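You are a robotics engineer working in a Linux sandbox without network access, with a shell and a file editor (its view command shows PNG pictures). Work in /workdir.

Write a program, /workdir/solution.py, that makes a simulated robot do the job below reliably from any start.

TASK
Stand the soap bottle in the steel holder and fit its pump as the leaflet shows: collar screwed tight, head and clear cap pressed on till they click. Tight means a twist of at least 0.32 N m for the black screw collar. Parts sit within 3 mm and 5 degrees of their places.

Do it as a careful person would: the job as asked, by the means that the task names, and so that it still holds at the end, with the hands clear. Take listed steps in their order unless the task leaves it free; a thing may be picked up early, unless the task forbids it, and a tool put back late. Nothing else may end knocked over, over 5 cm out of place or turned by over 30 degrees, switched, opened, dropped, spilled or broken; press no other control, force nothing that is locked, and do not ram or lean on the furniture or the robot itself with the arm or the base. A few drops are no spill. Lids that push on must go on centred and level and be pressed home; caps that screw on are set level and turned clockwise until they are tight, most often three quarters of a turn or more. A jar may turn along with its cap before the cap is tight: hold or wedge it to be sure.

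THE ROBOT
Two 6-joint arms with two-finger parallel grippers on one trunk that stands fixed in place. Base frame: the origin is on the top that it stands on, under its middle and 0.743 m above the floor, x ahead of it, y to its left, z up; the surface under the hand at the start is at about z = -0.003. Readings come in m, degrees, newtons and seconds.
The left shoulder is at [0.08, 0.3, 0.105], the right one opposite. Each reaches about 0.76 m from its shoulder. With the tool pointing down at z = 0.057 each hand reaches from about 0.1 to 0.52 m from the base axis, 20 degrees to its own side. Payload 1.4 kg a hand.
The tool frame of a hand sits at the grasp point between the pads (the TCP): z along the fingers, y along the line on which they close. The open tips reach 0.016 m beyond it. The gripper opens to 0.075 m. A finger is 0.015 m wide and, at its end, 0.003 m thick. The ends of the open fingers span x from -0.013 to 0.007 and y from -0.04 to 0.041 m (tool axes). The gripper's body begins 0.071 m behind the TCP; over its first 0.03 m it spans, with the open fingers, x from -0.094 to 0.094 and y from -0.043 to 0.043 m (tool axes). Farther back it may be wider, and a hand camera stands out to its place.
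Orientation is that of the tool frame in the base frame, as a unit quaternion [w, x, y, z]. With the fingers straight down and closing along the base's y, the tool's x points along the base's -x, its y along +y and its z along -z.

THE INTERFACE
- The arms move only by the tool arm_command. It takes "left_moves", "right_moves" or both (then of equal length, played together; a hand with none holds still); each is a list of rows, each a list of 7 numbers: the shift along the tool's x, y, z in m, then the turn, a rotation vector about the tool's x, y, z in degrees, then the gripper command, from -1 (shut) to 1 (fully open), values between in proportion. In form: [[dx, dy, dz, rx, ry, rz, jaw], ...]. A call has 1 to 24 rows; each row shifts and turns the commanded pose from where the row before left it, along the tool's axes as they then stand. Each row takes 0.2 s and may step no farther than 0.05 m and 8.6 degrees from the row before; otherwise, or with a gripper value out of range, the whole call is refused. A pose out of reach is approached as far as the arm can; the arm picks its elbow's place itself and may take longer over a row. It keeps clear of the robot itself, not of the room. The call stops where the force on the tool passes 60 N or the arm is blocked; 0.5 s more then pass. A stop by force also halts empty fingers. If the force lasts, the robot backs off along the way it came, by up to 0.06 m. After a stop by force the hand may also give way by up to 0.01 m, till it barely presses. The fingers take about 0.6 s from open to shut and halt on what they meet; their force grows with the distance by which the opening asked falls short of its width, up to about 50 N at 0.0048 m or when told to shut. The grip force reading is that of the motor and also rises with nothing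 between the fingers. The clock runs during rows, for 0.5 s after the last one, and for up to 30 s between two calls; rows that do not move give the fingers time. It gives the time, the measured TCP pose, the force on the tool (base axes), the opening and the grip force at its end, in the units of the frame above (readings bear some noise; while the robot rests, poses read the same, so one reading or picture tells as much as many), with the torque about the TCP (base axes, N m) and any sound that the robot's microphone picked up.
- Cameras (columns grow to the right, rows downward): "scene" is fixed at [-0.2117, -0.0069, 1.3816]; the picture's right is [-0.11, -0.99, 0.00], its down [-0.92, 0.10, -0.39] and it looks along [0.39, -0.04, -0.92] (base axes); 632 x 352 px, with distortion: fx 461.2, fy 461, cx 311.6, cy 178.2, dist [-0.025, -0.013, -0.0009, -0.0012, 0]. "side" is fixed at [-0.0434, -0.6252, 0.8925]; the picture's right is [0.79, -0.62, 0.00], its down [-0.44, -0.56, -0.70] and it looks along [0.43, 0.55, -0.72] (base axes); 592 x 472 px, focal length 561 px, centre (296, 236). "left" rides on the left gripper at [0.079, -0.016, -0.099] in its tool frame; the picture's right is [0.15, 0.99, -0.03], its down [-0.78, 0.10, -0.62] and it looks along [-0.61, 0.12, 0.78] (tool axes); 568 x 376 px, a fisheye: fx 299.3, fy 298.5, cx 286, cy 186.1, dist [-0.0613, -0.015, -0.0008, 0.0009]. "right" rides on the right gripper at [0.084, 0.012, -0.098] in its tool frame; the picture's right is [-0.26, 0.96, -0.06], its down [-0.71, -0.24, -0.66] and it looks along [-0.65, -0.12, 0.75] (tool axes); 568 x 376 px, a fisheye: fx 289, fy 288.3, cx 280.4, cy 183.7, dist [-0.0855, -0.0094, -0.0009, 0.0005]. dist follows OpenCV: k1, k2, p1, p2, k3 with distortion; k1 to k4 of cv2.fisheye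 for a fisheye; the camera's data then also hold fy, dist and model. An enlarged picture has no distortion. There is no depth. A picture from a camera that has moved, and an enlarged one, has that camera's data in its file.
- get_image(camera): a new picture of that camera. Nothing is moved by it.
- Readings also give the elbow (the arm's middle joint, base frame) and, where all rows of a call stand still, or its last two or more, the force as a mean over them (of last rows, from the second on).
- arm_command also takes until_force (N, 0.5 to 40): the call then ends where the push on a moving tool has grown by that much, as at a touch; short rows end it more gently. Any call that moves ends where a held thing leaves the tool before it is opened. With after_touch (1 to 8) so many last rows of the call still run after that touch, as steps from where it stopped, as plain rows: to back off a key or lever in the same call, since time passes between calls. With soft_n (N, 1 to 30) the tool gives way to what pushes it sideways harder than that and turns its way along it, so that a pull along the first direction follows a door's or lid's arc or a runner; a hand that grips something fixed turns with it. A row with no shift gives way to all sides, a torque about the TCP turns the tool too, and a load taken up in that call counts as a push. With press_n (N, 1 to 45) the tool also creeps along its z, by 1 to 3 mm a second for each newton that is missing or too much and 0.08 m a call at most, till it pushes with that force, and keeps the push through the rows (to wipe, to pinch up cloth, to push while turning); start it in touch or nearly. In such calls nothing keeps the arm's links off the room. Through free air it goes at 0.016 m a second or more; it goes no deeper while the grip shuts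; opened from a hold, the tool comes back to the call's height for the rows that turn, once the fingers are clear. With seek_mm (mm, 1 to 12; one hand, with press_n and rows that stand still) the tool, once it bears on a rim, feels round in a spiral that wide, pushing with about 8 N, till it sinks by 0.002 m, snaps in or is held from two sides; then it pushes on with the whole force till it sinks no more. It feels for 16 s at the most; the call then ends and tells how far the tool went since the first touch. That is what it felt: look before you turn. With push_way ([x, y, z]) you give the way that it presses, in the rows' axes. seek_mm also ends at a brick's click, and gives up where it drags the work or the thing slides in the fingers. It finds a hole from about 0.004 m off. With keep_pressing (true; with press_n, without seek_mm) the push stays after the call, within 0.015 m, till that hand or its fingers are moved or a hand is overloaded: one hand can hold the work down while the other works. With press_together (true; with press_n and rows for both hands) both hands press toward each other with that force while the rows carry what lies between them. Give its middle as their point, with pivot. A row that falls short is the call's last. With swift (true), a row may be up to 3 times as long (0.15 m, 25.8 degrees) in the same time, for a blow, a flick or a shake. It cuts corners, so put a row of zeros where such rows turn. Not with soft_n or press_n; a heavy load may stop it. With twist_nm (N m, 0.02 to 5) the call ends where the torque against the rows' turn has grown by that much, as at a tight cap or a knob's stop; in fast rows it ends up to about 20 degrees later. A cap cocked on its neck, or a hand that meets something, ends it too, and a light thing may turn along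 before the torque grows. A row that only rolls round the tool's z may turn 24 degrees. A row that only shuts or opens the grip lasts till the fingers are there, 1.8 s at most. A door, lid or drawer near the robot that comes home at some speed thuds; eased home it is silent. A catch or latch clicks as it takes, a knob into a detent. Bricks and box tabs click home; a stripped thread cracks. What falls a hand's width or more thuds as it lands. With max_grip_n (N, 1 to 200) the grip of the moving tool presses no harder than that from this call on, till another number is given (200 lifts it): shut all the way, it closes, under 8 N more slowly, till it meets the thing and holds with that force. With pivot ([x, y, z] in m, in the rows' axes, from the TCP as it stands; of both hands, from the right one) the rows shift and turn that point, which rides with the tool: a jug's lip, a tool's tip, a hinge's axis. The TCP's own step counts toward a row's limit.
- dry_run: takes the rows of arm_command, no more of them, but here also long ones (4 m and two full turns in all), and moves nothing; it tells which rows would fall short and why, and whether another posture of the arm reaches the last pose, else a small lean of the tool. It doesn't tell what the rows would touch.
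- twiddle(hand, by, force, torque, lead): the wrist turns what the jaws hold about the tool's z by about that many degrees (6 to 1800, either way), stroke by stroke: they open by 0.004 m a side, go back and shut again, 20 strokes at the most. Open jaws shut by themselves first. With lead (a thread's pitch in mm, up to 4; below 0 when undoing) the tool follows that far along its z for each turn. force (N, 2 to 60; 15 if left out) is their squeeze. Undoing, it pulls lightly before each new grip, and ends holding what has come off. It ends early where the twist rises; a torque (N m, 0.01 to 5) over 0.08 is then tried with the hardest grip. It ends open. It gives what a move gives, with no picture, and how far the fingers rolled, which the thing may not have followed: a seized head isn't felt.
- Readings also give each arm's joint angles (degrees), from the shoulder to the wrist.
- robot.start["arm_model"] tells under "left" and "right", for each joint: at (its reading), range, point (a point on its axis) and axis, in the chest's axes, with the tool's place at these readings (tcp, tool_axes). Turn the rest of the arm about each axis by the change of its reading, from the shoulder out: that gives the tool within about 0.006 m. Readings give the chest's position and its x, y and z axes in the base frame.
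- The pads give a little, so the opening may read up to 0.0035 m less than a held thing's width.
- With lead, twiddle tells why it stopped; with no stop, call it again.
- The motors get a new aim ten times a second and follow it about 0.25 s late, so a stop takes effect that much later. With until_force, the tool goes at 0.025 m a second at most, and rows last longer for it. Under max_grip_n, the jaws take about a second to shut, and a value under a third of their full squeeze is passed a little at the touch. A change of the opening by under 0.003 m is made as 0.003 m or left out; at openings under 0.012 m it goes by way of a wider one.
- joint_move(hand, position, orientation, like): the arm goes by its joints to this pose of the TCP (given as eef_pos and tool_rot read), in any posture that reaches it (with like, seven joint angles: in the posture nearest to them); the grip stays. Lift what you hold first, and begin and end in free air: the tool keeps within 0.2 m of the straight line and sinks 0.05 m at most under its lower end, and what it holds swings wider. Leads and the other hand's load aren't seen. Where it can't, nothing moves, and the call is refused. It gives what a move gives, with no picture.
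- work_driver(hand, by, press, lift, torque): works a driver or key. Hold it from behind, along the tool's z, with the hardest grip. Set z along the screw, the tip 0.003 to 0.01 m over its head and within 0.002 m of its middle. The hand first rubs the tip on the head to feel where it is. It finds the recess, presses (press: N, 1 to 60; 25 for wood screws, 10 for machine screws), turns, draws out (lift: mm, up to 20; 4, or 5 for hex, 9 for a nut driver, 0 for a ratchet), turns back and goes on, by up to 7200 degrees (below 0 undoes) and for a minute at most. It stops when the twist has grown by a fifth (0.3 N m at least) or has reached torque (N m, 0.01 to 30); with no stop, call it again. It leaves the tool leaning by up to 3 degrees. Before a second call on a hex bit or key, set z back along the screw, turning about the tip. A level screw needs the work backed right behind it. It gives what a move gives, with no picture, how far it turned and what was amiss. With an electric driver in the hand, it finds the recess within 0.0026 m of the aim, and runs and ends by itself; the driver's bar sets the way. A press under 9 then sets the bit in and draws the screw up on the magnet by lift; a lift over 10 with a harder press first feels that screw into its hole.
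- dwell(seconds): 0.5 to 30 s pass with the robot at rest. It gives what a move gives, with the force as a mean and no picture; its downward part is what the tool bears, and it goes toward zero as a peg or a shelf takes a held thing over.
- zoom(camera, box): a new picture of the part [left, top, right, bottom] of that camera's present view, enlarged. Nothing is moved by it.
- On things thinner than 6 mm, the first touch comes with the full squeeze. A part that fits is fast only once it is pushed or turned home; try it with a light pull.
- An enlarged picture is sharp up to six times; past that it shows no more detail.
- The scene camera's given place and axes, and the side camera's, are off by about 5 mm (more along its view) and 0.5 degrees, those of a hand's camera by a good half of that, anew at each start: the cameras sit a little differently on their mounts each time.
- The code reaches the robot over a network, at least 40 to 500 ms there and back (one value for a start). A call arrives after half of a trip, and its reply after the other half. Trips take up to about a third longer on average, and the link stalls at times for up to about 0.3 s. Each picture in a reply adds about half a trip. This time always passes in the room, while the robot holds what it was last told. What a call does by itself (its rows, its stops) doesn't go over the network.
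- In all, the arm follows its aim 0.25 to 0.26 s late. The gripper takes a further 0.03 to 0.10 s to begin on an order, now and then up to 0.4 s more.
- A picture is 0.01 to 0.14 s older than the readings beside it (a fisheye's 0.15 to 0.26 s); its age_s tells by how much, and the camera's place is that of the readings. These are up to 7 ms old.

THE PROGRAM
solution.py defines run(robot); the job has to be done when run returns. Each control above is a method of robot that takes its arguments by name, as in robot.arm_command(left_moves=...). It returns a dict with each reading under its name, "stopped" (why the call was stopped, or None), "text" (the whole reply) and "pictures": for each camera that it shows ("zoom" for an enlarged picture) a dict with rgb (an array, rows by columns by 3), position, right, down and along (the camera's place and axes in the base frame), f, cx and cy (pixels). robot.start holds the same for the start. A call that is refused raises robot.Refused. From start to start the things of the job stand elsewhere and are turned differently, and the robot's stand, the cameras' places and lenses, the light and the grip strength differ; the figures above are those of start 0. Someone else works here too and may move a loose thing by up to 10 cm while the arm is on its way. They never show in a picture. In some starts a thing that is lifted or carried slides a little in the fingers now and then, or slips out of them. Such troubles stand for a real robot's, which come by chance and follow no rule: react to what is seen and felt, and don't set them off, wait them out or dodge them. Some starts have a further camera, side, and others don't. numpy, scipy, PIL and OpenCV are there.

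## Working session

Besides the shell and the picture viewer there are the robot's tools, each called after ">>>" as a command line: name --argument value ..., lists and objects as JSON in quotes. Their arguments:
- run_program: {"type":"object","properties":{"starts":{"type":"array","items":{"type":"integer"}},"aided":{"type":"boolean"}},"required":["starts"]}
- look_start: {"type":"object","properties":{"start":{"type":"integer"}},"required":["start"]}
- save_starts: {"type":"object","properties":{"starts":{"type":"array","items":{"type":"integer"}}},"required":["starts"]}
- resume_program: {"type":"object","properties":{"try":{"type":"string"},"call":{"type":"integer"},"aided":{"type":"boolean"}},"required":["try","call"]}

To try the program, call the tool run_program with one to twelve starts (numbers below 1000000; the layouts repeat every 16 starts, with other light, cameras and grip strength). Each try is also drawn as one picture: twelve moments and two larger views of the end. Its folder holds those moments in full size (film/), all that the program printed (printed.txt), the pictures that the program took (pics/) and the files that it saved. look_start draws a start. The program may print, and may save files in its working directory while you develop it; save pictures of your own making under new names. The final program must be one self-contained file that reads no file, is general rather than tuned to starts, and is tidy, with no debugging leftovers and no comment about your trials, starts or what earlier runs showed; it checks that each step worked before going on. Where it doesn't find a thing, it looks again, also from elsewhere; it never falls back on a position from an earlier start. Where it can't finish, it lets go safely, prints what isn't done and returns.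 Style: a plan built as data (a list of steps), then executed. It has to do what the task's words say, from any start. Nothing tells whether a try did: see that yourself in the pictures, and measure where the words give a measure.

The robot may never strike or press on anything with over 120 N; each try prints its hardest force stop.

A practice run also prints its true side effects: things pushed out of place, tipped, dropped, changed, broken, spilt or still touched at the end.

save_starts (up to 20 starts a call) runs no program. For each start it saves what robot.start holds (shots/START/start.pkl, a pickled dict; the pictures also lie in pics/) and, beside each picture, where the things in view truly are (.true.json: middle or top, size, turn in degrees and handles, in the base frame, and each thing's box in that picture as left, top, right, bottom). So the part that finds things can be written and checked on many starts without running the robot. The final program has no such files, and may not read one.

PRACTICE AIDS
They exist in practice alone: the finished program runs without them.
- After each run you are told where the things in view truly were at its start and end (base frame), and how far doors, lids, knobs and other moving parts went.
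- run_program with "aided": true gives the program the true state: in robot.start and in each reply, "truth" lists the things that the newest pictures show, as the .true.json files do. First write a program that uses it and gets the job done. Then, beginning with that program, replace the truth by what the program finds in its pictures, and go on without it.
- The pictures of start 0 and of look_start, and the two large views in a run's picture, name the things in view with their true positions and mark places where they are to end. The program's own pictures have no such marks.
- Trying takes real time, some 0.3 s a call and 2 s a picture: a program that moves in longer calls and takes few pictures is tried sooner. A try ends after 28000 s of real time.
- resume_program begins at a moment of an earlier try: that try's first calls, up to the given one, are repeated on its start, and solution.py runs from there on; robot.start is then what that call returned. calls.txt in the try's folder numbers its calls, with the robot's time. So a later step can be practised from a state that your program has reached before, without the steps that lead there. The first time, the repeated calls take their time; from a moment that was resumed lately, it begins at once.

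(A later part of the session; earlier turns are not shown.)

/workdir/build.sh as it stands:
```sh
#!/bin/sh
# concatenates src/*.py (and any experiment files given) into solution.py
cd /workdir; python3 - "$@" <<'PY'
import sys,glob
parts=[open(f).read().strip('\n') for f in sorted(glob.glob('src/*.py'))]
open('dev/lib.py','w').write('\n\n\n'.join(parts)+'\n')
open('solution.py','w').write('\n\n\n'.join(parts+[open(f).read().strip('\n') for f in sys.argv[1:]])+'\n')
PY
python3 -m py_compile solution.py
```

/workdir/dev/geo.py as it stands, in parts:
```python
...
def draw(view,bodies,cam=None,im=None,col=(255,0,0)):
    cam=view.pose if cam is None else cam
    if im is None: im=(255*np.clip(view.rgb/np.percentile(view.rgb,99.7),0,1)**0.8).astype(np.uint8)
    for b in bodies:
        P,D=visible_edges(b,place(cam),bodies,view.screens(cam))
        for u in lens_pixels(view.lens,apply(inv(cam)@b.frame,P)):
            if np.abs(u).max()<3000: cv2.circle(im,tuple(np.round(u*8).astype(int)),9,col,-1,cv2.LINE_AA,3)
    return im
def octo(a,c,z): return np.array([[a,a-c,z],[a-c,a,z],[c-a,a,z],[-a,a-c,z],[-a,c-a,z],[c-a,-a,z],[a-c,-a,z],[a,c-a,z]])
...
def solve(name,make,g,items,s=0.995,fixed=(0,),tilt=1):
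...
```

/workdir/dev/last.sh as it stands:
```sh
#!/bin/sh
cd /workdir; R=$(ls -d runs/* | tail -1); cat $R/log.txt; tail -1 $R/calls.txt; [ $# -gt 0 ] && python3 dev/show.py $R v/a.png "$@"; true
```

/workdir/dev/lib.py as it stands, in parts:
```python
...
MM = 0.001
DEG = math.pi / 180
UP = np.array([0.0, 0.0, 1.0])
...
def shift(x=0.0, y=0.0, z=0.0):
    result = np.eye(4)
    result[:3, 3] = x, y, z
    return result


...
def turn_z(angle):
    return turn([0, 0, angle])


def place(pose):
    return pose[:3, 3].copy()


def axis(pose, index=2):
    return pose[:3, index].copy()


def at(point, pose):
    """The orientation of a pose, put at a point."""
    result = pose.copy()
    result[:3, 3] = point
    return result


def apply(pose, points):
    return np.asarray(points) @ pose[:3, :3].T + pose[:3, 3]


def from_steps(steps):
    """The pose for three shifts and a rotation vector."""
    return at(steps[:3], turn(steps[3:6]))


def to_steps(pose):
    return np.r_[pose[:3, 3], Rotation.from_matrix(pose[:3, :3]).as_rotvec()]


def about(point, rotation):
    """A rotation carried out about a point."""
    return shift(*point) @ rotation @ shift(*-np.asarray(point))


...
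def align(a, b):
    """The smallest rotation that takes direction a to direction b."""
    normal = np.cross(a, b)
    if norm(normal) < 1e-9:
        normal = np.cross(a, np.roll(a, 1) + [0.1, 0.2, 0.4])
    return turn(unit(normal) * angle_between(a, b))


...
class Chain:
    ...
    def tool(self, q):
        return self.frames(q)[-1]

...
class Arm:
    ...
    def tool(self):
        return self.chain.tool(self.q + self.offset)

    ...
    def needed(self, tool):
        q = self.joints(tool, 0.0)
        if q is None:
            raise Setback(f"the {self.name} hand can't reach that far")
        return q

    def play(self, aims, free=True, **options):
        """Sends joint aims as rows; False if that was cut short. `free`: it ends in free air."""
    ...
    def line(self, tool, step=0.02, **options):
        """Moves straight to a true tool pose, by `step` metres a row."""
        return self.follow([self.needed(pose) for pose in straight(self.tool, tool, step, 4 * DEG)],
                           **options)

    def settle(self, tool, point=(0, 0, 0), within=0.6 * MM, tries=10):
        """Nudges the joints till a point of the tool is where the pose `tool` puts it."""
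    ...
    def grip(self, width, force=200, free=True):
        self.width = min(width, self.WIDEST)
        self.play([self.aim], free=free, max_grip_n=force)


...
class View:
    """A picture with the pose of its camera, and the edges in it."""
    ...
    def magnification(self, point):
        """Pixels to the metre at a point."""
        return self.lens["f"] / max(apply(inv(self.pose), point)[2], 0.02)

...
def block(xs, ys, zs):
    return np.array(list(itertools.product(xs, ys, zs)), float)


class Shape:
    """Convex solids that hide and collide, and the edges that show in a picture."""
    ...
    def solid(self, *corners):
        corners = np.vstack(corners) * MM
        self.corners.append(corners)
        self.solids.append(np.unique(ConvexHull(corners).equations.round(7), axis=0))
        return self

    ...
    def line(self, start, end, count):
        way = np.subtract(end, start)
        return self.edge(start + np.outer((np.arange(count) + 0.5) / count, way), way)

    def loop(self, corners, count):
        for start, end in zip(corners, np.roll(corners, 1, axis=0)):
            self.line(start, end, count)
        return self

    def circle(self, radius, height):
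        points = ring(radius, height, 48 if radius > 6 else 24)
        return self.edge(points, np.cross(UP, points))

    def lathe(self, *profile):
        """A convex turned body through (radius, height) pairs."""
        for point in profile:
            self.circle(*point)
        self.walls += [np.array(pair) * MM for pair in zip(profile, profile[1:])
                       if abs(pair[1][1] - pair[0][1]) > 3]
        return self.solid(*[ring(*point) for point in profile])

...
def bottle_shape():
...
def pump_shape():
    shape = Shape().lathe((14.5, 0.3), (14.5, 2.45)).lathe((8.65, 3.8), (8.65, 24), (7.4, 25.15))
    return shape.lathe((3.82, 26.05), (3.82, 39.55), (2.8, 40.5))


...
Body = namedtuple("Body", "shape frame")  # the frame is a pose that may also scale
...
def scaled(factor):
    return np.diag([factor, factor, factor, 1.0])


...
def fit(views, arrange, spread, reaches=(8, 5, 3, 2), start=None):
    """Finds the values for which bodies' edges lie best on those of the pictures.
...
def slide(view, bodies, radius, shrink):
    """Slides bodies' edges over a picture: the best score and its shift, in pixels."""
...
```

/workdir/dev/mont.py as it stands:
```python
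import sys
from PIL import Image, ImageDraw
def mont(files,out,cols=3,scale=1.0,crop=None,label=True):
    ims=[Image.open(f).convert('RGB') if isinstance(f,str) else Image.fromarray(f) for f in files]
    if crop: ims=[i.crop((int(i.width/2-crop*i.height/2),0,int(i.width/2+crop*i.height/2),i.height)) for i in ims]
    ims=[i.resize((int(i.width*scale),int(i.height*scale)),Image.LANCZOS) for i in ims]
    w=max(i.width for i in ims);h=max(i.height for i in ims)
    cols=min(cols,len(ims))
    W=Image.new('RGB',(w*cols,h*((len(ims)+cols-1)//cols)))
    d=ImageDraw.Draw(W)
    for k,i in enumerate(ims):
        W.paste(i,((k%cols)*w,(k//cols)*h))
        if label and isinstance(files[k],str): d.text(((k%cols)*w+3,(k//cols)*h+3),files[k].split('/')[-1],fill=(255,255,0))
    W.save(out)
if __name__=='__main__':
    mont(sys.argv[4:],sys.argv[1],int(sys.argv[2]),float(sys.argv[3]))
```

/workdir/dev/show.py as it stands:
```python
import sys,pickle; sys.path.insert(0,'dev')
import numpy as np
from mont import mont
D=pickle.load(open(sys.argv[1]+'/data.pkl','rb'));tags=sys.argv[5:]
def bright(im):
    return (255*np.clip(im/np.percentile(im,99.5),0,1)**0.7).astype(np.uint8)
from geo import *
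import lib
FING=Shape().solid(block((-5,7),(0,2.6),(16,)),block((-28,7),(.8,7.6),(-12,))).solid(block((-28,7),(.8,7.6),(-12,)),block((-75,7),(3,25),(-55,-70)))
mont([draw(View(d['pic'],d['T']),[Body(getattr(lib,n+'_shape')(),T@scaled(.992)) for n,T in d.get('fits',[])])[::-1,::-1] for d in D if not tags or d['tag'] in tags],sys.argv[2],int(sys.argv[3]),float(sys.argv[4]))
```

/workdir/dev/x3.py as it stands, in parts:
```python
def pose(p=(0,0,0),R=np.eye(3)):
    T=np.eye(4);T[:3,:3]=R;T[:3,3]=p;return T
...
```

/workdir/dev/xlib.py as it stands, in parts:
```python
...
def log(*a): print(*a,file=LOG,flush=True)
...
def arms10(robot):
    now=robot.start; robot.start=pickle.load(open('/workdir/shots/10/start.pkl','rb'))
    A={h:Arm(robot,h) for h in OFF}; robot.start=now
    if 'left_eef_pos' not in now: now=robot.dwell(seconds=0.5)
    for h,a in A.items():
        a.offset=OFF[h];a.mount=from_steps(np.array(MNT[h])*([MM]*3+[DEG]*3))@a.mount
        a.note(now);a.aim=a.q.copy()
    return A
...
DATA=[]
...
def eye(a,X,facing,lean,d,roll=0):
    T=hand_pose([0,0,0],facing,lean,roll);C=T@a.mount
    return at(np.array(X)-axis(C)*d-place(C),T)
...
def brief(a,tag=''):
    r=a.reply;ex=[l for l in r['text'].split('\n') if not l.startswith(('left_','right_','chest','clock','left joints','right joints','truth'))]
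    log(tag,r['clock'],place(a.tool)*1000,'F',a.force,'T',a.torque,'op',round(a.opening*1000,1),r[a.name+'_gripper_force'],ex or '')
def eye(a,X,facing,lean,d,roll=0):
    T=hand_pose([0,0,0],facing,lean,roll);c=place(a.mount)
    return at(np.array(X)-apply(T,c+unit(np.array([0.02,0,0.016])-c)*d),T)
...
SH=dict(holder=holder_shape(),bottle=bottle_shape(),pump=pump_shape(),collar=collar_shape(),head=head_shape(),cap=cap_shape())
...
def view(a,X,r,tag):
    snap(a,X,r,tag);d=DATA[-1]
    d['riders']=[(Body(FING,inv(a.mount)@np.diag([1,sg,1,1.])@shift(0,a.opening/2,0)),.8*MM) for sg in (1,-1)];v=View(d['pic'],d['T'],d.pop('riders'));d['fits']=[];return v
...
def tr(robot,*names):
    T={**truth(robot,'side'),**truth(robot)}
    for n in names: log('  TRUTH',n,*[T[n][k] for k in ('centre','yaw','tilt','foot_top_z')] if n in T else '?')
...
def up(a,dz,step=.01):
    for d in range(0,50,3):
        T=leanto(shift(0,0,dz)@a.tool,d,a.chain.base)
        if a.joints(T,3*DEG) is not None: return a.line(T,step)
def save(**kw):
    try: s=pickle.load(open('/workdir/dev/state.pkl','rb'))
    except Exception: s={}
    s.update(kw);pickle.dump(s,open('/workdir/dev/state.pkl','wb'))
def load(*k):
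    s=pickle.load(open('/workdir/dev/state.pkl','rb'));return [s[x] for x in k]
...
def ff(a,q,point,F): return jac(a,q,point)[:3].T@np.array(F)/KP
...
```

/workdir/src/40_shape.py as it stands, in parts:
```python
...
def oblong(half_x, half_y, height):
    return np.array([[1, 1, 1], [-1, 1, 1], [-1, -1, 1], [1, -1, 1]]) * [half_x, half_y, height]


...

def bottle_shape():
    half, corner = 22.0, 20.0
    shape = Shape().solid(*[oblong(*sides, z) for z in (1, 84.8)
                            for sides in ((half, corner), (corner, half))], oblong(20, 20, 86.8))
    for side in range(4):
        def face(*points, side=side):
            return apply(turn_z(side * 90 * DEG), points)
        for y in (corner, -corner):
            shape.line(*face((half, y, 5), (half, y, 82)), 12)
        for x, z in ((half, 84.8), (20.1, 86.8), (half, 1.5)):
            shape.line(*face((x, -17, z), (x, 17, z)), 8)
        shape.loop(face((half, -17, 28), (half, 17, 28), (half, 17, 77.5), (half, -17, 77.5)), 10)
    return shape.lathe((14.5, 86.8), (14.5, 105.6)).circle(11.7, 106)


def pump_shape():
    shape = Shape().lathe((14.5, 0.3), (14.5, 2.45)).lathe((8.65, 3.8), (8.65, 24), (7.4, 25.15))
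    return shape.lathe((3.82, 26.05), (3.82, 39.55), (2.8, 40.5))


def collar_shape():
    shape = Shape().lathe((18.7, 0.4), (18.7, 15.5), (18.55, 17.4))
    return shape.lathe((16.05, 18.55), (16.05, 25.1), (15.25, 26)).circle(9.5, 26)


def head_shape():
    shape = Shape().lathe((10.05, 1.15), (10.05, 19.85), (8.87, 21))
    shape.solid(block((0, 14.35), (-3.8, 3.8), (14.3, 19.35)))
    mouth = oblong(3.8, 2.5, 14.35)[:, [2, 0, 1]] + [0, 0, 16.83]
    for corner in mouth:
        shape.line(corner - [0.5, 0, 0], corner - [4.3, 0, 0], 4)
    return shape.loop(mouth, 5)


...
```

```bash
cd /workdir && dev/last.sh 5 0.55 side both | cut -c1-400
```

```text
{'name': 'white pump head', 'centre': [0.266, -0.172, 0.008], 'size': [0.02, 0.025, 0.021], 'yaw': -69.0, 'tilt': 0, 'foot_top_z': [-0.002, 0.019]}
{'name': 'white pump head', 'centre': [0.266, -0.172, 0.008], 'size': [0.02, 0.025, 0.021], 'yaw': -69.0, 'tilt': 0, 'foot_top_z': [-0.002, 0.019]}
  locate head 0.49 0.73 [-1.52 -4.66  4.09] [-0.38 -0.1  -0.83]
  locate head 0.58 0.76 [-0.89  0.56 -1.21] [-0.13  0.08  0.02]
gripped 382.1 [ 261.61 -177.15   21.41] F [ 0.1 -1.7  2. ] T [-0.03  0.04 -0.04] op 19.2 21.2 
lifted 384.6 [ 260.88 -176.28   78.38] F [ 1.5 -1.  -2.9] T [ 0.05 -0.11  0.03] op 19.2 21.2 
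  locate head 0.40 0.69 [ 0.46 -0.51  0.18] [-0.24 -0.05  0.66]
 388.6 [247.93 -19.58 184.4 ] F [-1.7 -6.8 -6.2] T [ 0.12 -0.11  0.  ] op 19.2 21.4 
  locate head 0.44 0.68 [-0.06 -0.05  0.05] [-0.03  0.01  1.44]
  locate collar 0.52 0.68 [ 1.55 -0.31  1.15] [-0.01  0.33 -0.01]
  locate pump 0.48 0.70 [-0.84  0.19 -0.19] [-0.09 -0.4   0.  ]
  TRUTH head [0.249, -0.017, 0.165] -50.0 0 [0.154, 0.176]
  TRUTH pump [0.25, -0.017, 0.078] -80.0 0 [0.009, 0.146]
  locate head 0.46 0.67 [ 0.01 -0.01 -0.  ] [ 0.01 -0.01  0.2 ]
  locate collar 0.48 0.70 [ 0.9  -0.68 -0.2 ] [-0.18  0.01  0.  ]
  locate pump 0.45 0.68 [-0.86  0.24 -0.21] [-0.05 -0.41 -0.  ]
  TRUTH head [0.249, -0.017, 0.165] -50.0 0 [0.154, 0.176]
  TRUTH pump [0.25, -0.017, 0.078] -80.0 0 [0.009, 0.146]
CALLMARK 393.2
down 404.4 [249.43 -19.54 166.64] F [1.  3.5 5.4] T [-0.11  0.12 -0.02] op 19.2 21.8 
  TRUTH head [0.249, -0.017, 0.155] -50.0 1 [0.144, 0.166]
  TRUTH pump [0.25, -0.016, 0.078] -78.0 0 [0.009, 0.146]
f5 407.0 [248.63 -19.82 166.45] F [0.5 1.8 4. ] T [0.01 0.02 0.05] op 18.9 55.1 
  TRUTH head [0.249, -0.018, 0.155] -50.0 1 [0.144, 0.166]
  TRUTH pump [0.25, -0.016, 0.078] -78.0 0 [0.009, 0.146]
f10 408.4 [247.83 -19.63 164.69] F [-0.5 -2.3  4.7] T [ 0.05 -0.02  0.  ] op 18.9 54.9 
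  TRUTH head [0.249, -0.018, 0.154] -50.0 1 [0.143, 0.165]
  TRUTH pump [0.25, -0.016, 0.077] -78.0 0 [0.009, 0.146]
f15 409.7 [248.07 -20.45 162.94] F [-0.6  0.4 10.7] T [0.05 0.01 0.02] op 18.9 54.9 
  TRUTH head [0.249, -0.018, 0.153] -50.0 1 [0.142, 0.164]
  TRUTH pump [0.25, -0.016, 0.077] -78.0 0 [0.009, 0.146]
f20 411.0 [246.83 -20.97 159.47] F [ 1.2 -0.2 14. ] T [0.03 0.   0.05] op 18.9 54.4 
  TRUTH head [0.249, -0.018, 0.15] -50.0 2 [0.139, 0.161]
  TRUTH pump [0.25, -0.016, 0.077] -78.0 0 [0.009, 0.146]
f25 412.4 [245.89 -21.77 157.64] F [ 0.   1.8 19.1] T [-0.02  0.    0.02] op 18.9 55.1 
  TRUTH head [0.249, -0.018, 0.15] -50.0 2 [0.139, 0.161]
  TRUTH pump [0.25, -0.016, 0.077] -78.0 0 [0.009, 0.146]
f30 413.7 [245.34 -22.31 153.46] F [ 0.5  0.1 20.5] T [ 0.07 -0.11 -0.02] op 18.9 54.6 
  TRUTH head [0.249, -0.018, 0.15] -50.0 2 [0.139, 0.161]
  TRUTH pump [0.25, -0.016, 0.077] -78.0 0 [0.009, 0.146]
f35 415.0 [244.63 -22.41 152.21] F [ 1.1  1.  25.4] T [ 0.05 -0.05  0.01] op 18.9 55.3 
  TRUTH head [0.249, -0.018, 0.149] -50.0 2 [0.138, 0.16]
  TRUTH pump [0.25, -0.016, 0.077] -78.0 0 [0.009, 0.146]
f40 416.4 [243.92 -22.41 150.75] F [ 1.6  0.3 29. ] T [ 0.03 -0.02  0.06] op 18.9 54.5 
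  TRUTH head [0.248, -0.018, 0.149] -50.0 2 [0.138, 0.16]
  TRUTH pump [0.25, -0.017, 0.077] -78.0 0 [0.009, 0.146]
f45 417.7 [243.47 -22.66 145.48] F [ 1.5  3.1 34.9] T [ 0.17 -0.15  0.02] op 18.9 55.0 ['heard: snap']
  TRUTH head [0.248, -0.018, 0.144] -50.0 1 [0.134, 0.155]
  TRUTH pump [0.25, -0.017, 0.077] -78.0 0 [0.009, 0.145]
open 420.5 [248.32 -19.96 155.79] F [-0.9  0.1  0.1] T [ 0.04 -0.08 -0.04] op 49.7 0.0 
  TRUTH head [0.248, -0.018, 0.145] -50.0 1 [0.134, 0.156]
  TRUTH pump [0.25, -0.017, 0.078] -78.0 0 [0.009, 0.146]
478 422.4 s zoom
```

View /workdir/v/a.png

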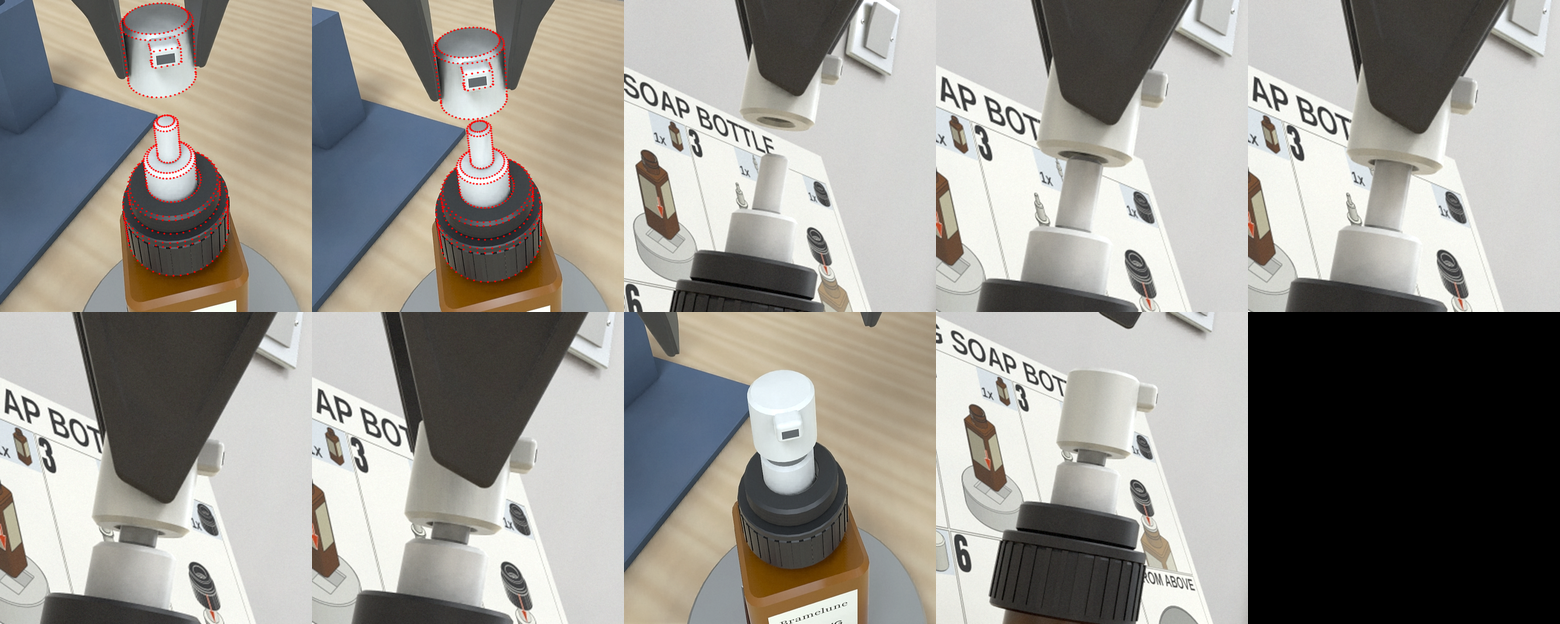

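```bash
cd /workdir
cat > dev/geo2.py <<'EOF'
import sys; sys.path.insert(0,'dev')
from geo import *
FING=Shape().solid(block((-5,7),(0,2.6),(16,)),block((-28,7),(.8,7.6),(-12,))).solid(block((-28,7),(.8,7.6),(-12,)),block((-75,7),(3,25),(-55,-70)))
def V(run,tag,i,fix=()):
    d=[d for d in pickle.load(open('runs/%03d_start10/data.pkl'%run,'rb')) if d['tag']==tag][i]
    rid=[(Body(FING,inv(d['T'])@d['tool']@np.diag([1,sg,1,1.])@shift(0,d['opening']/2,0)),1*MM) for sg in (1,-1)] if 'opening' in d else []
    return View(d['pic'],d['T'],rid,[(Body(s,T),1*MM) for s,T in fix])
def bottle(g):
    a,c,z1,a2,z2,r,ri,lw,l0,l1,zn,rt,y0,y1=g;s=Shape().solid(octo(a,c,1),octo(a,c,z1),octo(a2,c*.6,z2)).lathe((r,z2),(r,zn),(rt,106)).circle(ri,106)
    for p in octo(a,c,0): s.line(p+[0,0,25],p+[0,0,z1-2],14)
    for k in range(4):
        R=turn_z(k*90*DEG)
        for aa,z in ((a,z1),(a2,z2)): s.line(*apply(R,[[aa,-17,z],[aa,17,z]]),8)
        for z in (y0,y1): s.line(*apply(R,[[a+.1,-15,z],[a+.1,15,z]]),8)
        s.loop(apply(R,[[a+.1,-lw,l0],[a+.1,lw,l0],[a+.1,lw,l1],[a+.1,-lw,l1]]),10)
    return s
if __name__=='__main__':
    B=at([.256,-.018,.001],turn_z(-99*DEG));B0=at([.358,.14,-.002],turn_z(-110*DEG))
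    it=[(V(10,'side',0),B),(V(10,'side',1),B),(V(10,'side',2),B),(V(10,'side',3),B),(V(10,'side',5),B),(V(11,'both',0),B),(V(9,'bottle',0),B0),(V(9,'bottle',1),B0),(V(9,'both',1),shift(0,0,.027)@B),(V(9,'side',0),shift(0,0,.027)@B)]
    D=pickle.load(open('runs/008_start10/data.pkl','rb'));it+=[(View(d['pic'],d['T']),B0) for d in D if d['tag']=='bottle']
    ims=solve('bottle',bottle,[22,2,86,20.2,88,14.5,12.2,17,27.5,77,105.4,14,31,35.5],it,s=.992)
    mont([ims[0],ims[1],ims[6]],'v/a.png',3,1)
EOF
python3 dev/geo2.py
```

```text
bottle [ 22.     2.16  86.13  20.38  87.09  14.44  11.63  16.94  27.84  77.28 106.05  14.43  31.07  35.57] 
   sd [0.   0.07 0.09 0.07 0.06 0.03 0.05 0.08 0.19 0.09 0.04 0.05 0.18 0.18] scores [0.58 0.55 0.65 0.58 0.57 0.6  0.67 0.61 0.6  0.35 0.52 0.67 0.44 0.59 0.58 0.37 0.57 0.58] depth% [ 0.82 -0.2   0.57  0.41  0.34  0.4   1.21  1.29  0.12  0.84  0.67  0.84  0.26  1.97  2.26  0.83  1.4   0.54]
```

View /workdir/v/a.png

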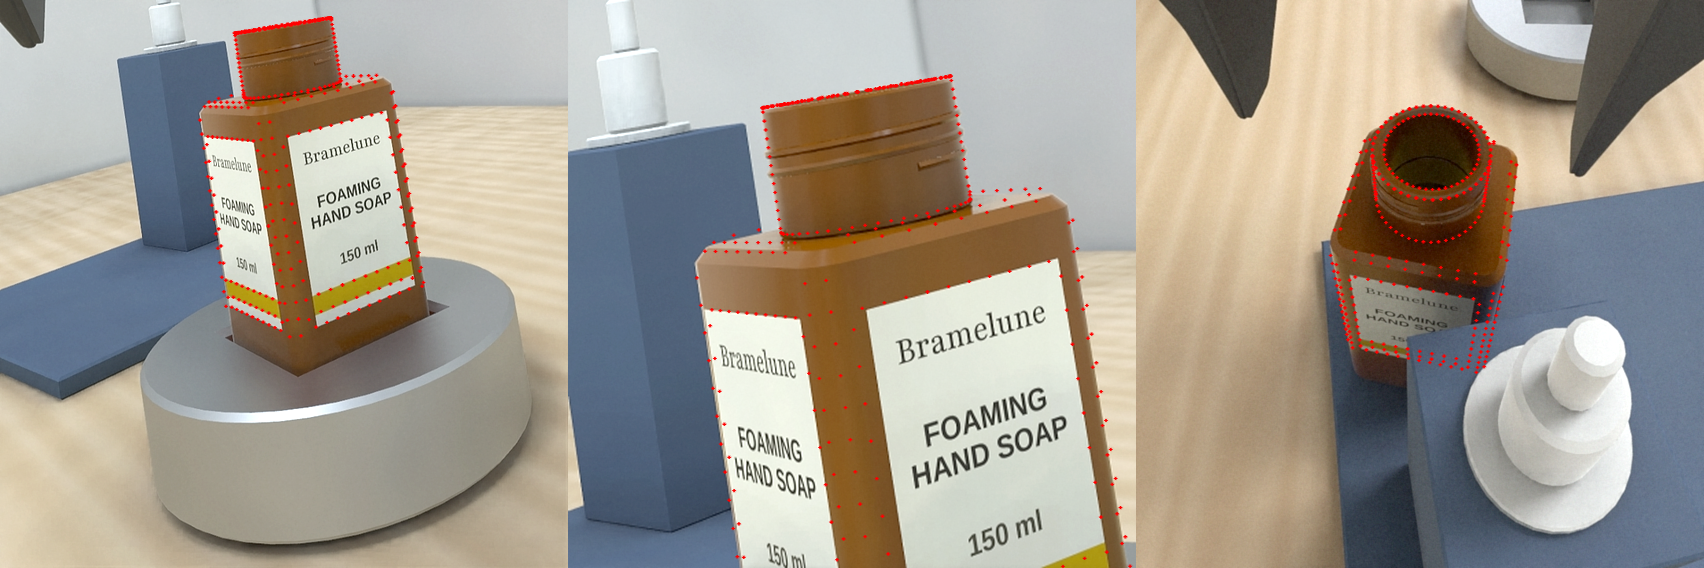

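```bash
cd /workdir && python3 - <<'EOF'
import sys; sys.path.insert(0,'dev')
from geo2 import *
import lib
B=at([.256,-.018,.001],turn_z(-99*DEG));B0=at([.358,.14,-.002],turn_z(-110*DEG))
it=[(V(10,'side',0),B),(V(10,'side',1),B),(V(10,'side',2),B),(V(10,'side',3),B),(V(10,'side',5),B),(V(11,'both',0),B),(V(9,'bottle',0),B0),(V(9,'bottle',1),B0),(V(9,'both',1),shift(0,0,.027)@B)]
D=pickle.load(open('runs/008_start10/data.pkl','rb'));old=lambda n,T:[(View(d['pic'],d['T']),T) for d in D if d['tag']==n]
ims=solve('bottle',bottle,[22,3,84,20,86,14.5,11.7,17,27.5,77,105.5,14,31,35.5],it+old('bottle',B0),s=.992)[1:2]
def pump(g): return Shape().lathe((g[0],0),(g[0],g[1])).lathe((g[2],g[3]),(g[2],g[4]),(g[5],g[6])).lathe((g[7],g[6]),(g[7],g[8]),(g[9],g[10])).lathe((g[11],-g[12]),(g[13],-g[14]),(g[13],0)).lathe((g[15],-g[16]),(g[15],-g[12]))
P=shift(.253,-.018,.226);P1=shift(.256,-.019,.106)
it=[(V(10,'side',i),P) for i in (2,3,4)]+[(V(10,'own',0),P),(V(11,'side',1,[(lib.bottle_shape(),shift(0,0,-.002)@B)]),P1),(V(11,'both',2,[(lib.bottle_shape(),shift(0,0,-.002)@B)]),P1),(V(11,'side',2,[(lib.bottle_shape(),shift(0,0,-.002)@B)]),P1)]
o=solve('pump',pump,[14.5,2.3,8.6,3.3,24,7.4,25,3.8,39.5,2.8,40.5,4,30,11,24,2.1,95],it,s=.992,tilt=2);ims+=[o[2],o[4]]
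def collar(g): return Shape().lathe((g[0],g[1]),(g[0],g[2])).lathe((g[3],g[2]),(g[4],g[5])).lathe((g[6],g[7]),(g[6],g[8]),(g[9],26)).circle(g[10],26)
C=shift(.25,-.017,.093);fx=[(lib.pump_shape(),C@shift(0,0,.013))]
it=[(V(18,'side',-1,fx),C),(V(18,'both',0,fx),C),(V(18,'both',1,fx),C),(V(16,'collar',0,fx),C),(V(12,'collar',1),shift(.295,-.232,-.002)),(V(13,'side',0),shift(.256,-.018,.1)),(V(13,'side',3),shift(.256,-.018,.1))]
o=solve('collar',collar,[18.7,.4,16.5,18.3,17.5,18,16.05,19,25.1,15.25,9.5],it+old('collar',shift(.325,-.275,-.002)),s=.992,tilt=2);ims+=[o[0],o[3]]
Hd=at([.248,-.018,.134],turn_z(-140*DEG))
o=solve('head',head,[10.05,1.1,19.9,8.9,14.35,3.8,14.3,19.35],[(V(18,'side',-1),Hd),(V(18,'both',2),Hd),(V(18,'side',0),shift(0,0,.02)@Hd),(V(18,'both',1),shift(0,0,.02)@Hd)]+old('head',at([.266,-.172,-.002],turn_z(-159*DEG))),s=.992,tilt=2);ims+=[o[3]]
mont(ims,'v/a.png',3,1)
EOF
```

```text
bottle [ 22.     3.41  85.04  20.09  86.93  14.28  11.49  15.99  29.76  78.26 106.04  14.27  32.95  37.36] 
   sd [0.   0.08 0.07 0.07 0.05 0.03 0.05 0.06 0.17 0.08 0.04 0.05 0.17 0.15] scores [0.63 0.62 0.67 0.67 0.54 0.63 0.66 0.61 0.6  0.67 0.65 0.73 0.66 0.67 0.42 0.61 0.73] depth% [-0.57 -0.13 -0.84 -0.04 -0.27 -0.01  0.43  0.71 -0.55  1.18 -0.32  1.46  0.82  0.72  0.47  0.57  0.72]
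pump [14.5   2.22  8.67  3.69 23.74  7.51 24.98  3.91 39.39  2.92 40.31  3.59 31.88 10.96 24.74  2.24 97.24] 
   sd [0.   0.08 0.05 0.09 0.15 0.11 0.15 0.05 0.22 0.17 0.22 0.24 0.22 0.07 0.2  0.08 0.63] scores [0.4  0.38 0.33 0.63 0.75 0.73 0.49] depth% [ 1.44 -1.3   1.34  0.14  0.56  0.04 -2.45]
collar [18.7   0.31 17.05 18.37 17.47 18.4  15.95 19.28 25.08 14.98  9.38] 
   sd [0.   0.06 0.05 0.04 0.05 0.04 0.02 0.04 0.03 0.03 0.02] scores [0.64 0.6  0.62 0.66 0.63 0.67 0.67 0.64 0.65 0.5  0.61 0.59] depth% [ 0.39  0.26  0.36 -0.19 -0.08 -0.61 -0.21  0.44 -1.82  1.18  0.13 -2.37]
head [10.05  1.   19.83  8.87 14.36  3.81 14.4  19.2 ] 
   sd [0.   0.09 0.05 0.02 0.04 0.03 0.11 0.11] scores [0.64 0.68 0.43 0.68 0.73 0.69 0.71 0.73 0.71] depth% [-0.41  0.24  0.09  1.35 -0.59 -1.16  0.31 -0.68 -1.34]
```

View /workdir/v/a.png

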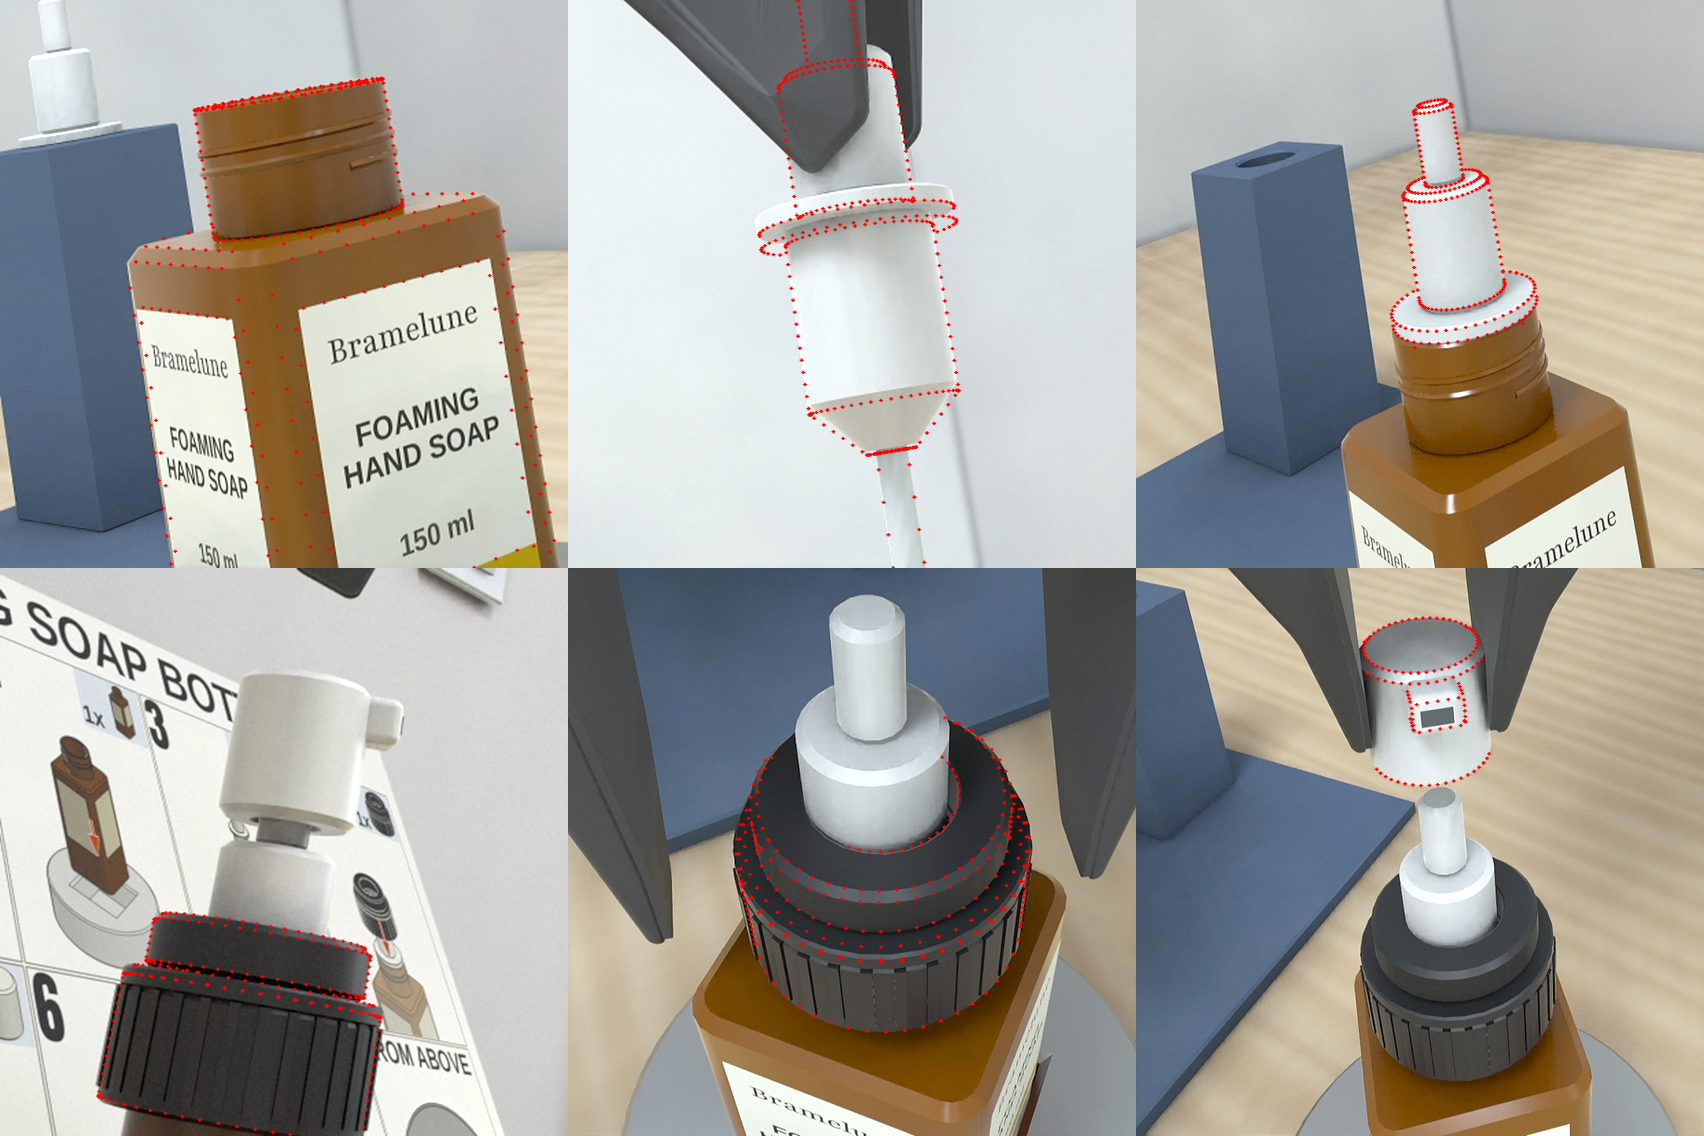

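```bash
cd /workdir && python3 - <<'EOF'
s=open('src/40_shape.py').read()
i=s.index('def bottle_shape');j=s.index('def head_shape')
s=s[:i]+'''def bottle_shape():
    shape = Shape().solid(*[oblong(*sides, z) for z in (1, 85) for sides in ((22, 18.6), (18.6, 22))],
                          oblong(20, 18, 87), oblong(18, 20, 87))
    for side in range(4):
        def face(*points, side=side):
            return apply(turn_z(side * 90 * DEG), points)
        for y in (18.6, -18.6):
            shape.line(*face((22, y, 5), (22, y, 82)), 12)
        for x, z in ((22, 85), (20, 87), (22, 1.5)):
            shape.line(*face((x, -17, z), (x, 17, z)), 8)
        shape.loop(face((22.1, -16, 29.8), (22.1, 16, 29.8), (22.1, 16, 78.2), (22.1, -16, 78.2)), 10)
    return shape.lathe((14.3, 87), (14.3, 106)).circle(11.5, 106)


def pump_shape():
    shape = Shape().lathe((2.2, -96), (2.2, -34)).lathe((3.6, -34), (11, -27), (11, 0))
    shape.lathe((14.5, 0), (14.5, 2.4)).lathe((8.65, 3.7), (8.65, 23.8), (7.45, 25))
    return shape.lathe((3.85, 26), (3.85, 39.5), (2.85, 40.5))


def collar_shape():
    shape = Shape().lathe((18.7, 0.3), (18.7, 17), (17.5, 18.4))
    return shape.lathe((15.95, 19.3), (15.95, 25.05), (15, 26)).circle(9.4, 26)


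'''+s[j:]
open('src/40_shape.py','w').write(s)
EOF
cat >> dev/xlib.py <<'EOF'
def duo(R,L,name,hold,stack,X,r,tag='duo'):
    """stack: list of (name,pose); first is the target. returns hold, stack"""
    v=view(R,X,r,tag);w=view(L,apply(inv(getattr(L,'fix',np.eye(4))),X),r,tag);w.pose=getattr(L,'fix',np.eye(4))@w.pose
    w.fixtures=[(Body(FING,R.tool@np.diag([1,sg,1,1.])@shift(0,R.opening/2,0)),1.2*MM) for sg in (1,-1)]
    T=R.tool@hold;bod=[Body(SH[n],P@scaled(S)) for n,P in [(name,T)]+stack]
    m=w.magnification(X);sc,d=slide(w,bod,.01*m,3);F=shift(*(-w.pose[:3,:2]@d/m));w.pose=F@w.pose
    def arr(x):
        M=about(X,from_steps(x[6:12]))
        return [v.pose,about(X,from_steps(x[12:18]))@w.pose],[Body(SH[name],T@from_steps(x[:6])@scaled(S))]+[Body(SH[n],M@shift(*(x[18:21]*(i>0)))@P@scaled(S)) for i,(n,P) in enumerate(stack)]
    f=fit([v,w],arr,[.002]*3+[2*DEG]*3+[.003]*3+[1*DEG]*3+[.004]*3+[.7*DEG]*3+[.0005]*3,(12,10,8,6,5,4,3,2,2))
    cams,bod=arr(f.values);L.fix=cams[1]@inv(L.tool@L.mount);Ps=[b.frame@scaled(1/S) for b in bod]
    rel=to_steps(inv(at(place(Ps[1]),align(UP,axis(Ps[1]))))@at(place(Ps[0]),align(UP,axis(Ps[0]))))
    log('  duo rel',rel[:3]*1000,rel[3:5]/DEG,'target',place(Ps[1])*1000,'scores',f.scores.ravel())
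    for d,c in zip(DATA[-2:],cams): d['T']=c;d['fits']=[(n,P) for n,P in zip([name]+[n for n,_ in stack],Ps)]
    pickle.dump(DATA,open('data.pkl','wb'))
    return inv(R.tool)@Ps[0],[(n,P) for (n,_),P in zip(stack,Ps[1:])],rel
def goal(R,hold,P,z):
    T=R.tool@hold;return at(apply(P,[0,0,z]),align(axis(T),axis(P))@T)@inv(hold)
EOF
cat > dev/x9.py <<'EOF'
def run(robot):
    A=arms10(robot);L,R=A['left'],A['right'];R.width=0
    P,hold=load('P2','hhold');st=[('pump',P),('collar',P@shift(0,0,-.013)),('bottle',at(place(P)-[0,0,.105],turn_z(-139*DEG)))];X=place(P)+[0,0,.032]
    R.grip(0,200)
    for i in range(6):
        hold,st,rel=duo(R,L,'head',hold,st,X,.04)
        q=R.needed(goal(R,hold,st[0][1],.0395));q[1]-=.5*DEG;G=R.chain.tool(q+R.offset)
        miss=place(G@hold)-place(R.tool@hold);log('miss',miss*1000)
        if norm(miss[:2])<.4*MM and abs(miss[2])<1.5*MM: break
        if i==0: R.line(G,.003)
        R.settle(G,place(hold),within=.3*MM);brief(R)
    a0=R.aim.copy();a0[1]=R.q[1]
    for d in (.8,1.2,1.6,2.0,2.4,2.8):
        R.play([a0+[0,d*DEG,0,0,0,0]]*2,free=False);brief(R,'J2+%g'%d);hold,st,rel=duo(R,L,'head',hold,st,X,.04)
    R.play([R.q]);R.grip(.04);brief(R,'open');hold,st,rel=duo(R,L,'head',hold,st,X,.04);tr(robot,'head','pump')
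    save(st=st,hhold2=hold)
EOF
./build.sh dev/xlib.py dev/x9.py; grep -n " 393\.[0-9] s" runs/018_start10/calls.txt
```

```text
422:422 393.2 s arm_command
423:423 393.2 s get_image
424:424 393.3 s get_image
425:425 393.4 s zoom
```

>>> resume_program --try "018_start10" --call 422 --aided true

```text
start 10: the program ran to its end; ended at 426 s after 59 calls; force stops 0; side effects: the hand isn't clear of pump engine; picture: runs/019_start10/film.png
truly, at the start (base frame, m): steel holder middle [0.256, -0.018, 0.006], turned 171.0 degrees; hand soap bottle middle [0.358, 0.14, 0.05], turned -110.0 degrees; foaming pump middle [0.348, 0.202, 0.07], turned -2.0 degrees; black screw collar middle [0.325, -0.275, 0.011], turned 64.0 degrees; white pump head middle [0.266, -0.172, 0.008], turned -69.0 degrees; clear cap middle [0.223, -0.261, 0.016], turned 108.0 degrees; pump leaflet middle [0.517, -0.305, 0.121], turned -88.0 degrees; bottle board middle [0.306, 0.167, 0.044], turned -88.0 degrees; cap board middle [0.264, -0.235, -0.006], turned -71.0 degrees
truly, at the end (base frame, m): steel holder middle [0.25, -0.017, 0.006], turned 133.0 degrees; hand soap bottle middle [0.25, -0.017, 0.053], turned -139.0 degrees; foaming pump middle [0.25, -0.017, 0.078], turned -80.0 degrees; black screw collar middle [0.25, -0.017, 0.106], turned -168.0 degrees; white pump head middle [0.195, 0.029, 0.002], turned -11.0 degrees; clear cap middle [0.223, -0.261, 0.016], turned -168.0 degrees; bottle board middle [0.305, 0.166, 0.044], turned -88.0 degrees; cap board middle [0.264, -0.235, -0.006], turned -71.0 degrees; pump leaflet middle [0.517, -0.305, 0.121], turned -88.0 degrees
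```

```bash
cd /workdir && dev/last.sh | cut -c1-250; python3 - <<'EOF'
import sys,glob; sys.path.insert(0,'dev')
from geo import *
import lib
D=pickle.load(open(sorted(glob.glob('runs/*'))[-1]+'/data.pkl','rb'))
mont([draw(View(d['pic'],d['T']),[Body(getattr(lib,n+'_shape')(),T@scaled(.992)) for n,T in d.get('fits',[])])[::-1,::-1] for d in (D[0],D[1],D[-1])],'v/a.png',3,.9)
EOF
```

```text
  duo rel [ 0.73  1.68 48.85] [0.87 0.36] target [252.38 -18.45 107.25] scores [0.57 0.7  0.61 0.5  0.51 0.59 0.65 0.  ]
miss [-0.91 -2.05 -6.54]
 401.3 [248.82 -20.75 170.32] F [-1.8 -3.1 -5. ] T [ 0.07 -0.08 -0.02] op 18.9 54.7 
  duo rel [ 0.92 -1.01 41.12] [ 0.1  -0.48] target [251.12 -17.99 108.31] scores [0.59 0.76 0.63 0.56 0.54 0.65 0.67 0.  ]
miss [-1.13  0.68  1.16]
 409.4 [247.86 -20.19 172.37] F [ 0.9  0.6 -0.3] T [-0.03  0.04  0.01] op 18.9 55.1 
  duo rel [-0.05 -0.58 43.8 ] [ 0.58 -0.17] target [250.97 -17.64 107.84] scores [0.61 0.74 0.62 0.58 0.51 0.64 0.67 0.  ]
miss [-0.13  0.24 -1.5 ]
 415.9 [247.68 -19.81 170.78] F [-0.4 -1.9 -2.4] T [-0.01  0.02  0.06] op 18.9 54.8 
  duo rel [-0.33 -0.44 42.38] [ 0.39 -0.32] target [251.12 -17.53 107.73] scores [0.63 0.77 0.61 0.59 0.48 0.65 0.67 0.  ]
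miss [ 0.14  0.11 -0.08]
J2+0.8 417.2 [247.68 -19.71 170.48] F [-0.6 -2.9 -3.1] T [-0.01  0.    0.04] op 18.9 54.8 
  duo rel [-0.41 -0.39 42.38] [ 0.37 -0.26] target [251.34 -17.47 107.31] scores [0.63 0.77 0.62 0.59 0.49 0.66 0.67 0.  ]
J2+1.2 418.5 [247.67 -19.72 169.8 ] F [-0.2  0.6  0. ] T [-0.04  0.01  0.02] op 18.9 54.9 
  duo rel [-0.31 -0.23 41.64] [ 0.28 -0.14] target [251.03 -17.65 107.35] scores [0.62 0.78 0.61 0.6  0.51 0.66 0.66 0.  ]
J2+1.6 419.9 [247.77 -19.52 169.69] F [-1.9 -2.5 -0.7] T [-0.04 -0.06  0.02] op 18.9 55.4 
  duo rel [-0.23 -0.1  41.64] [ 0.35 -0.15] target [250.94 -17.58 107.37] scores [0.62 0.78 0.62 0.6  0.51 0.66 0.67 0.  ]
J2+2 421.1 [247.86 -19.17 166.65] F [-1.  -3.3 -1. ] T [ 0.06  0.06 -0.01] op 18.9 54.8 
  duo rel [-0.02  0.   38.85] [-0.12  0.03] target [250.83 -17.63 107.09] scores [0.6  0.78 0.61 0.61 0.52 0.67 0.67 0.  ]
J2+2.4 422.4 [247.87 -18.88 166.47] F [-1.1 -3.8  0. ] T [0.02 0.01 0.04] op 18.9 54.8 
  duo rel [-0.01 -0.01 38.84] [-0.27  0.01] target [250.75 -17.4  106.92] scores [0.6  0.79 0.61 0.59 0.52 0.66 0.67 0.  ]
J2+2.8 423.7 [247.87 -18.88 166.37] F [-2.5 -3.7  0.9] T [-0.02  0.08  0.01] op 18.9 54.7 
  duo rel [-0.02 -0.02 38.84] [-0.26 -0.  ] target [250.74 -17.4  106.83] scores [0.61 0.79 0.62 0.6  0.51 0.66 0.67 0.  ]
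open 425.8 [248.92 -19.8  167.27] F [1.  1.9 0.4] T [-0.01  0.    0.01] op 39.7 0.0 
  duo rel [-0.68 -0.47 39.63] [-0.43 -0.25] target [251.93 -18.28 107.38] scores [0.06 0.68 0.63 0.53 0.16 0.63 0.68 0.  ]
  TRUTH head [0.195, 0.029, 0.002] -11.0 90 [-0.013, 0.018]
  TRUTH pump [0.25, -0.017, 0.078] -80.0 0 [0.009, 0.146]
481 426.3 s get_image
```

View /workdir/v/a.png

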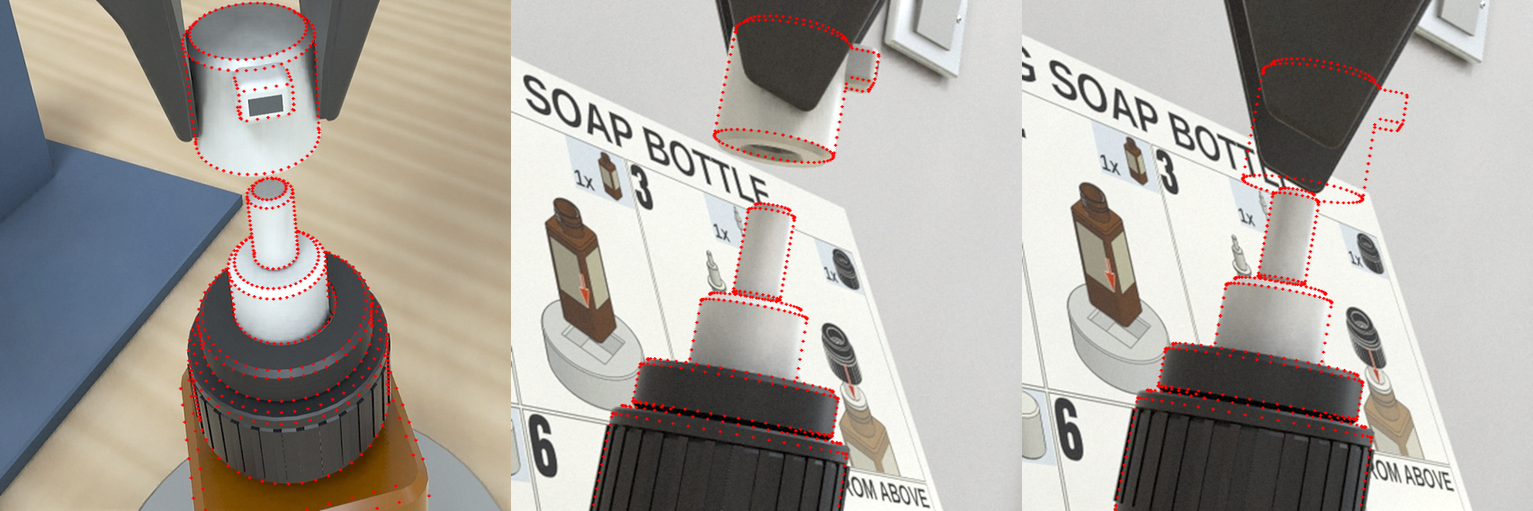

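```bash
cd /workdir && python3 - <<'EOF'
s=open('dev/x9.py').read()
i=s.index("    a0=R.aim.copy()")
s=s[:i]+'''    a0=R.aim.copy();a0[1]=R.q[1]
    R.play([a0+[0,d*DEG,0,0,0,0] for d in (.6,1,1.4,1.8,2.2)],free=False);hold,st,rel=duo(R,L,'head',hold,st,X,.04)
    q0=R.q
    for f in range(8,66,5):
        R.play([q0+ff(R,q0,place(R.tool@hold),[0,0,-x]) for x in (f-2.5,f,f,f)],free=False);brief(R,'f%d'%f);t=R.reply['text'];hold,st,rel=duo(R,L,'head',hold,st,X,.04)
        if 'heard' in t: log({k:v for k,v in R.reply.items() if not k.startswith(('right','left','truth','text'))});break
    R.play([q0+(R.aim-q0)*x for x in (.8,.6,.4,.2,.1)],free=False);R.play([R.q]);R.grip(.04);brief(R,'open');hold,st,rel=duo(R,L,'head',hold,st,X,.04);tr(robot,'head','pump')
    save(st=st,hhold2=hold);up(R,.04)
'''
open('dev/x9.py','w').write(s)
EOF
./build.sh dev/xlib.py dev/x9.py
cat > dev/pick.py <<'EOF'
import sys,glob; sys.path.insert(0,'dev')
from geo import *
import lib
D=pickle.load(open(sorted(glob.glob('runs/*'))[-1]+'/data.pkl','rb'));print([d['tag'] for d in D])
mont([draw(View(d['pic'],d['T']),[Body(getattr(lib,n+'_shape')(),T@scaled(.992)) for n,T in d.get('fits',[]) if not i.endswith('n')])[::-1,::-1] for i in sys.argv[3:] for d in [D[int(i.strip('n'))]]],'v/a.png',int(sys.argv[1]),float(sys.argv[2]))
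EOF
```

```text
(no output)
```

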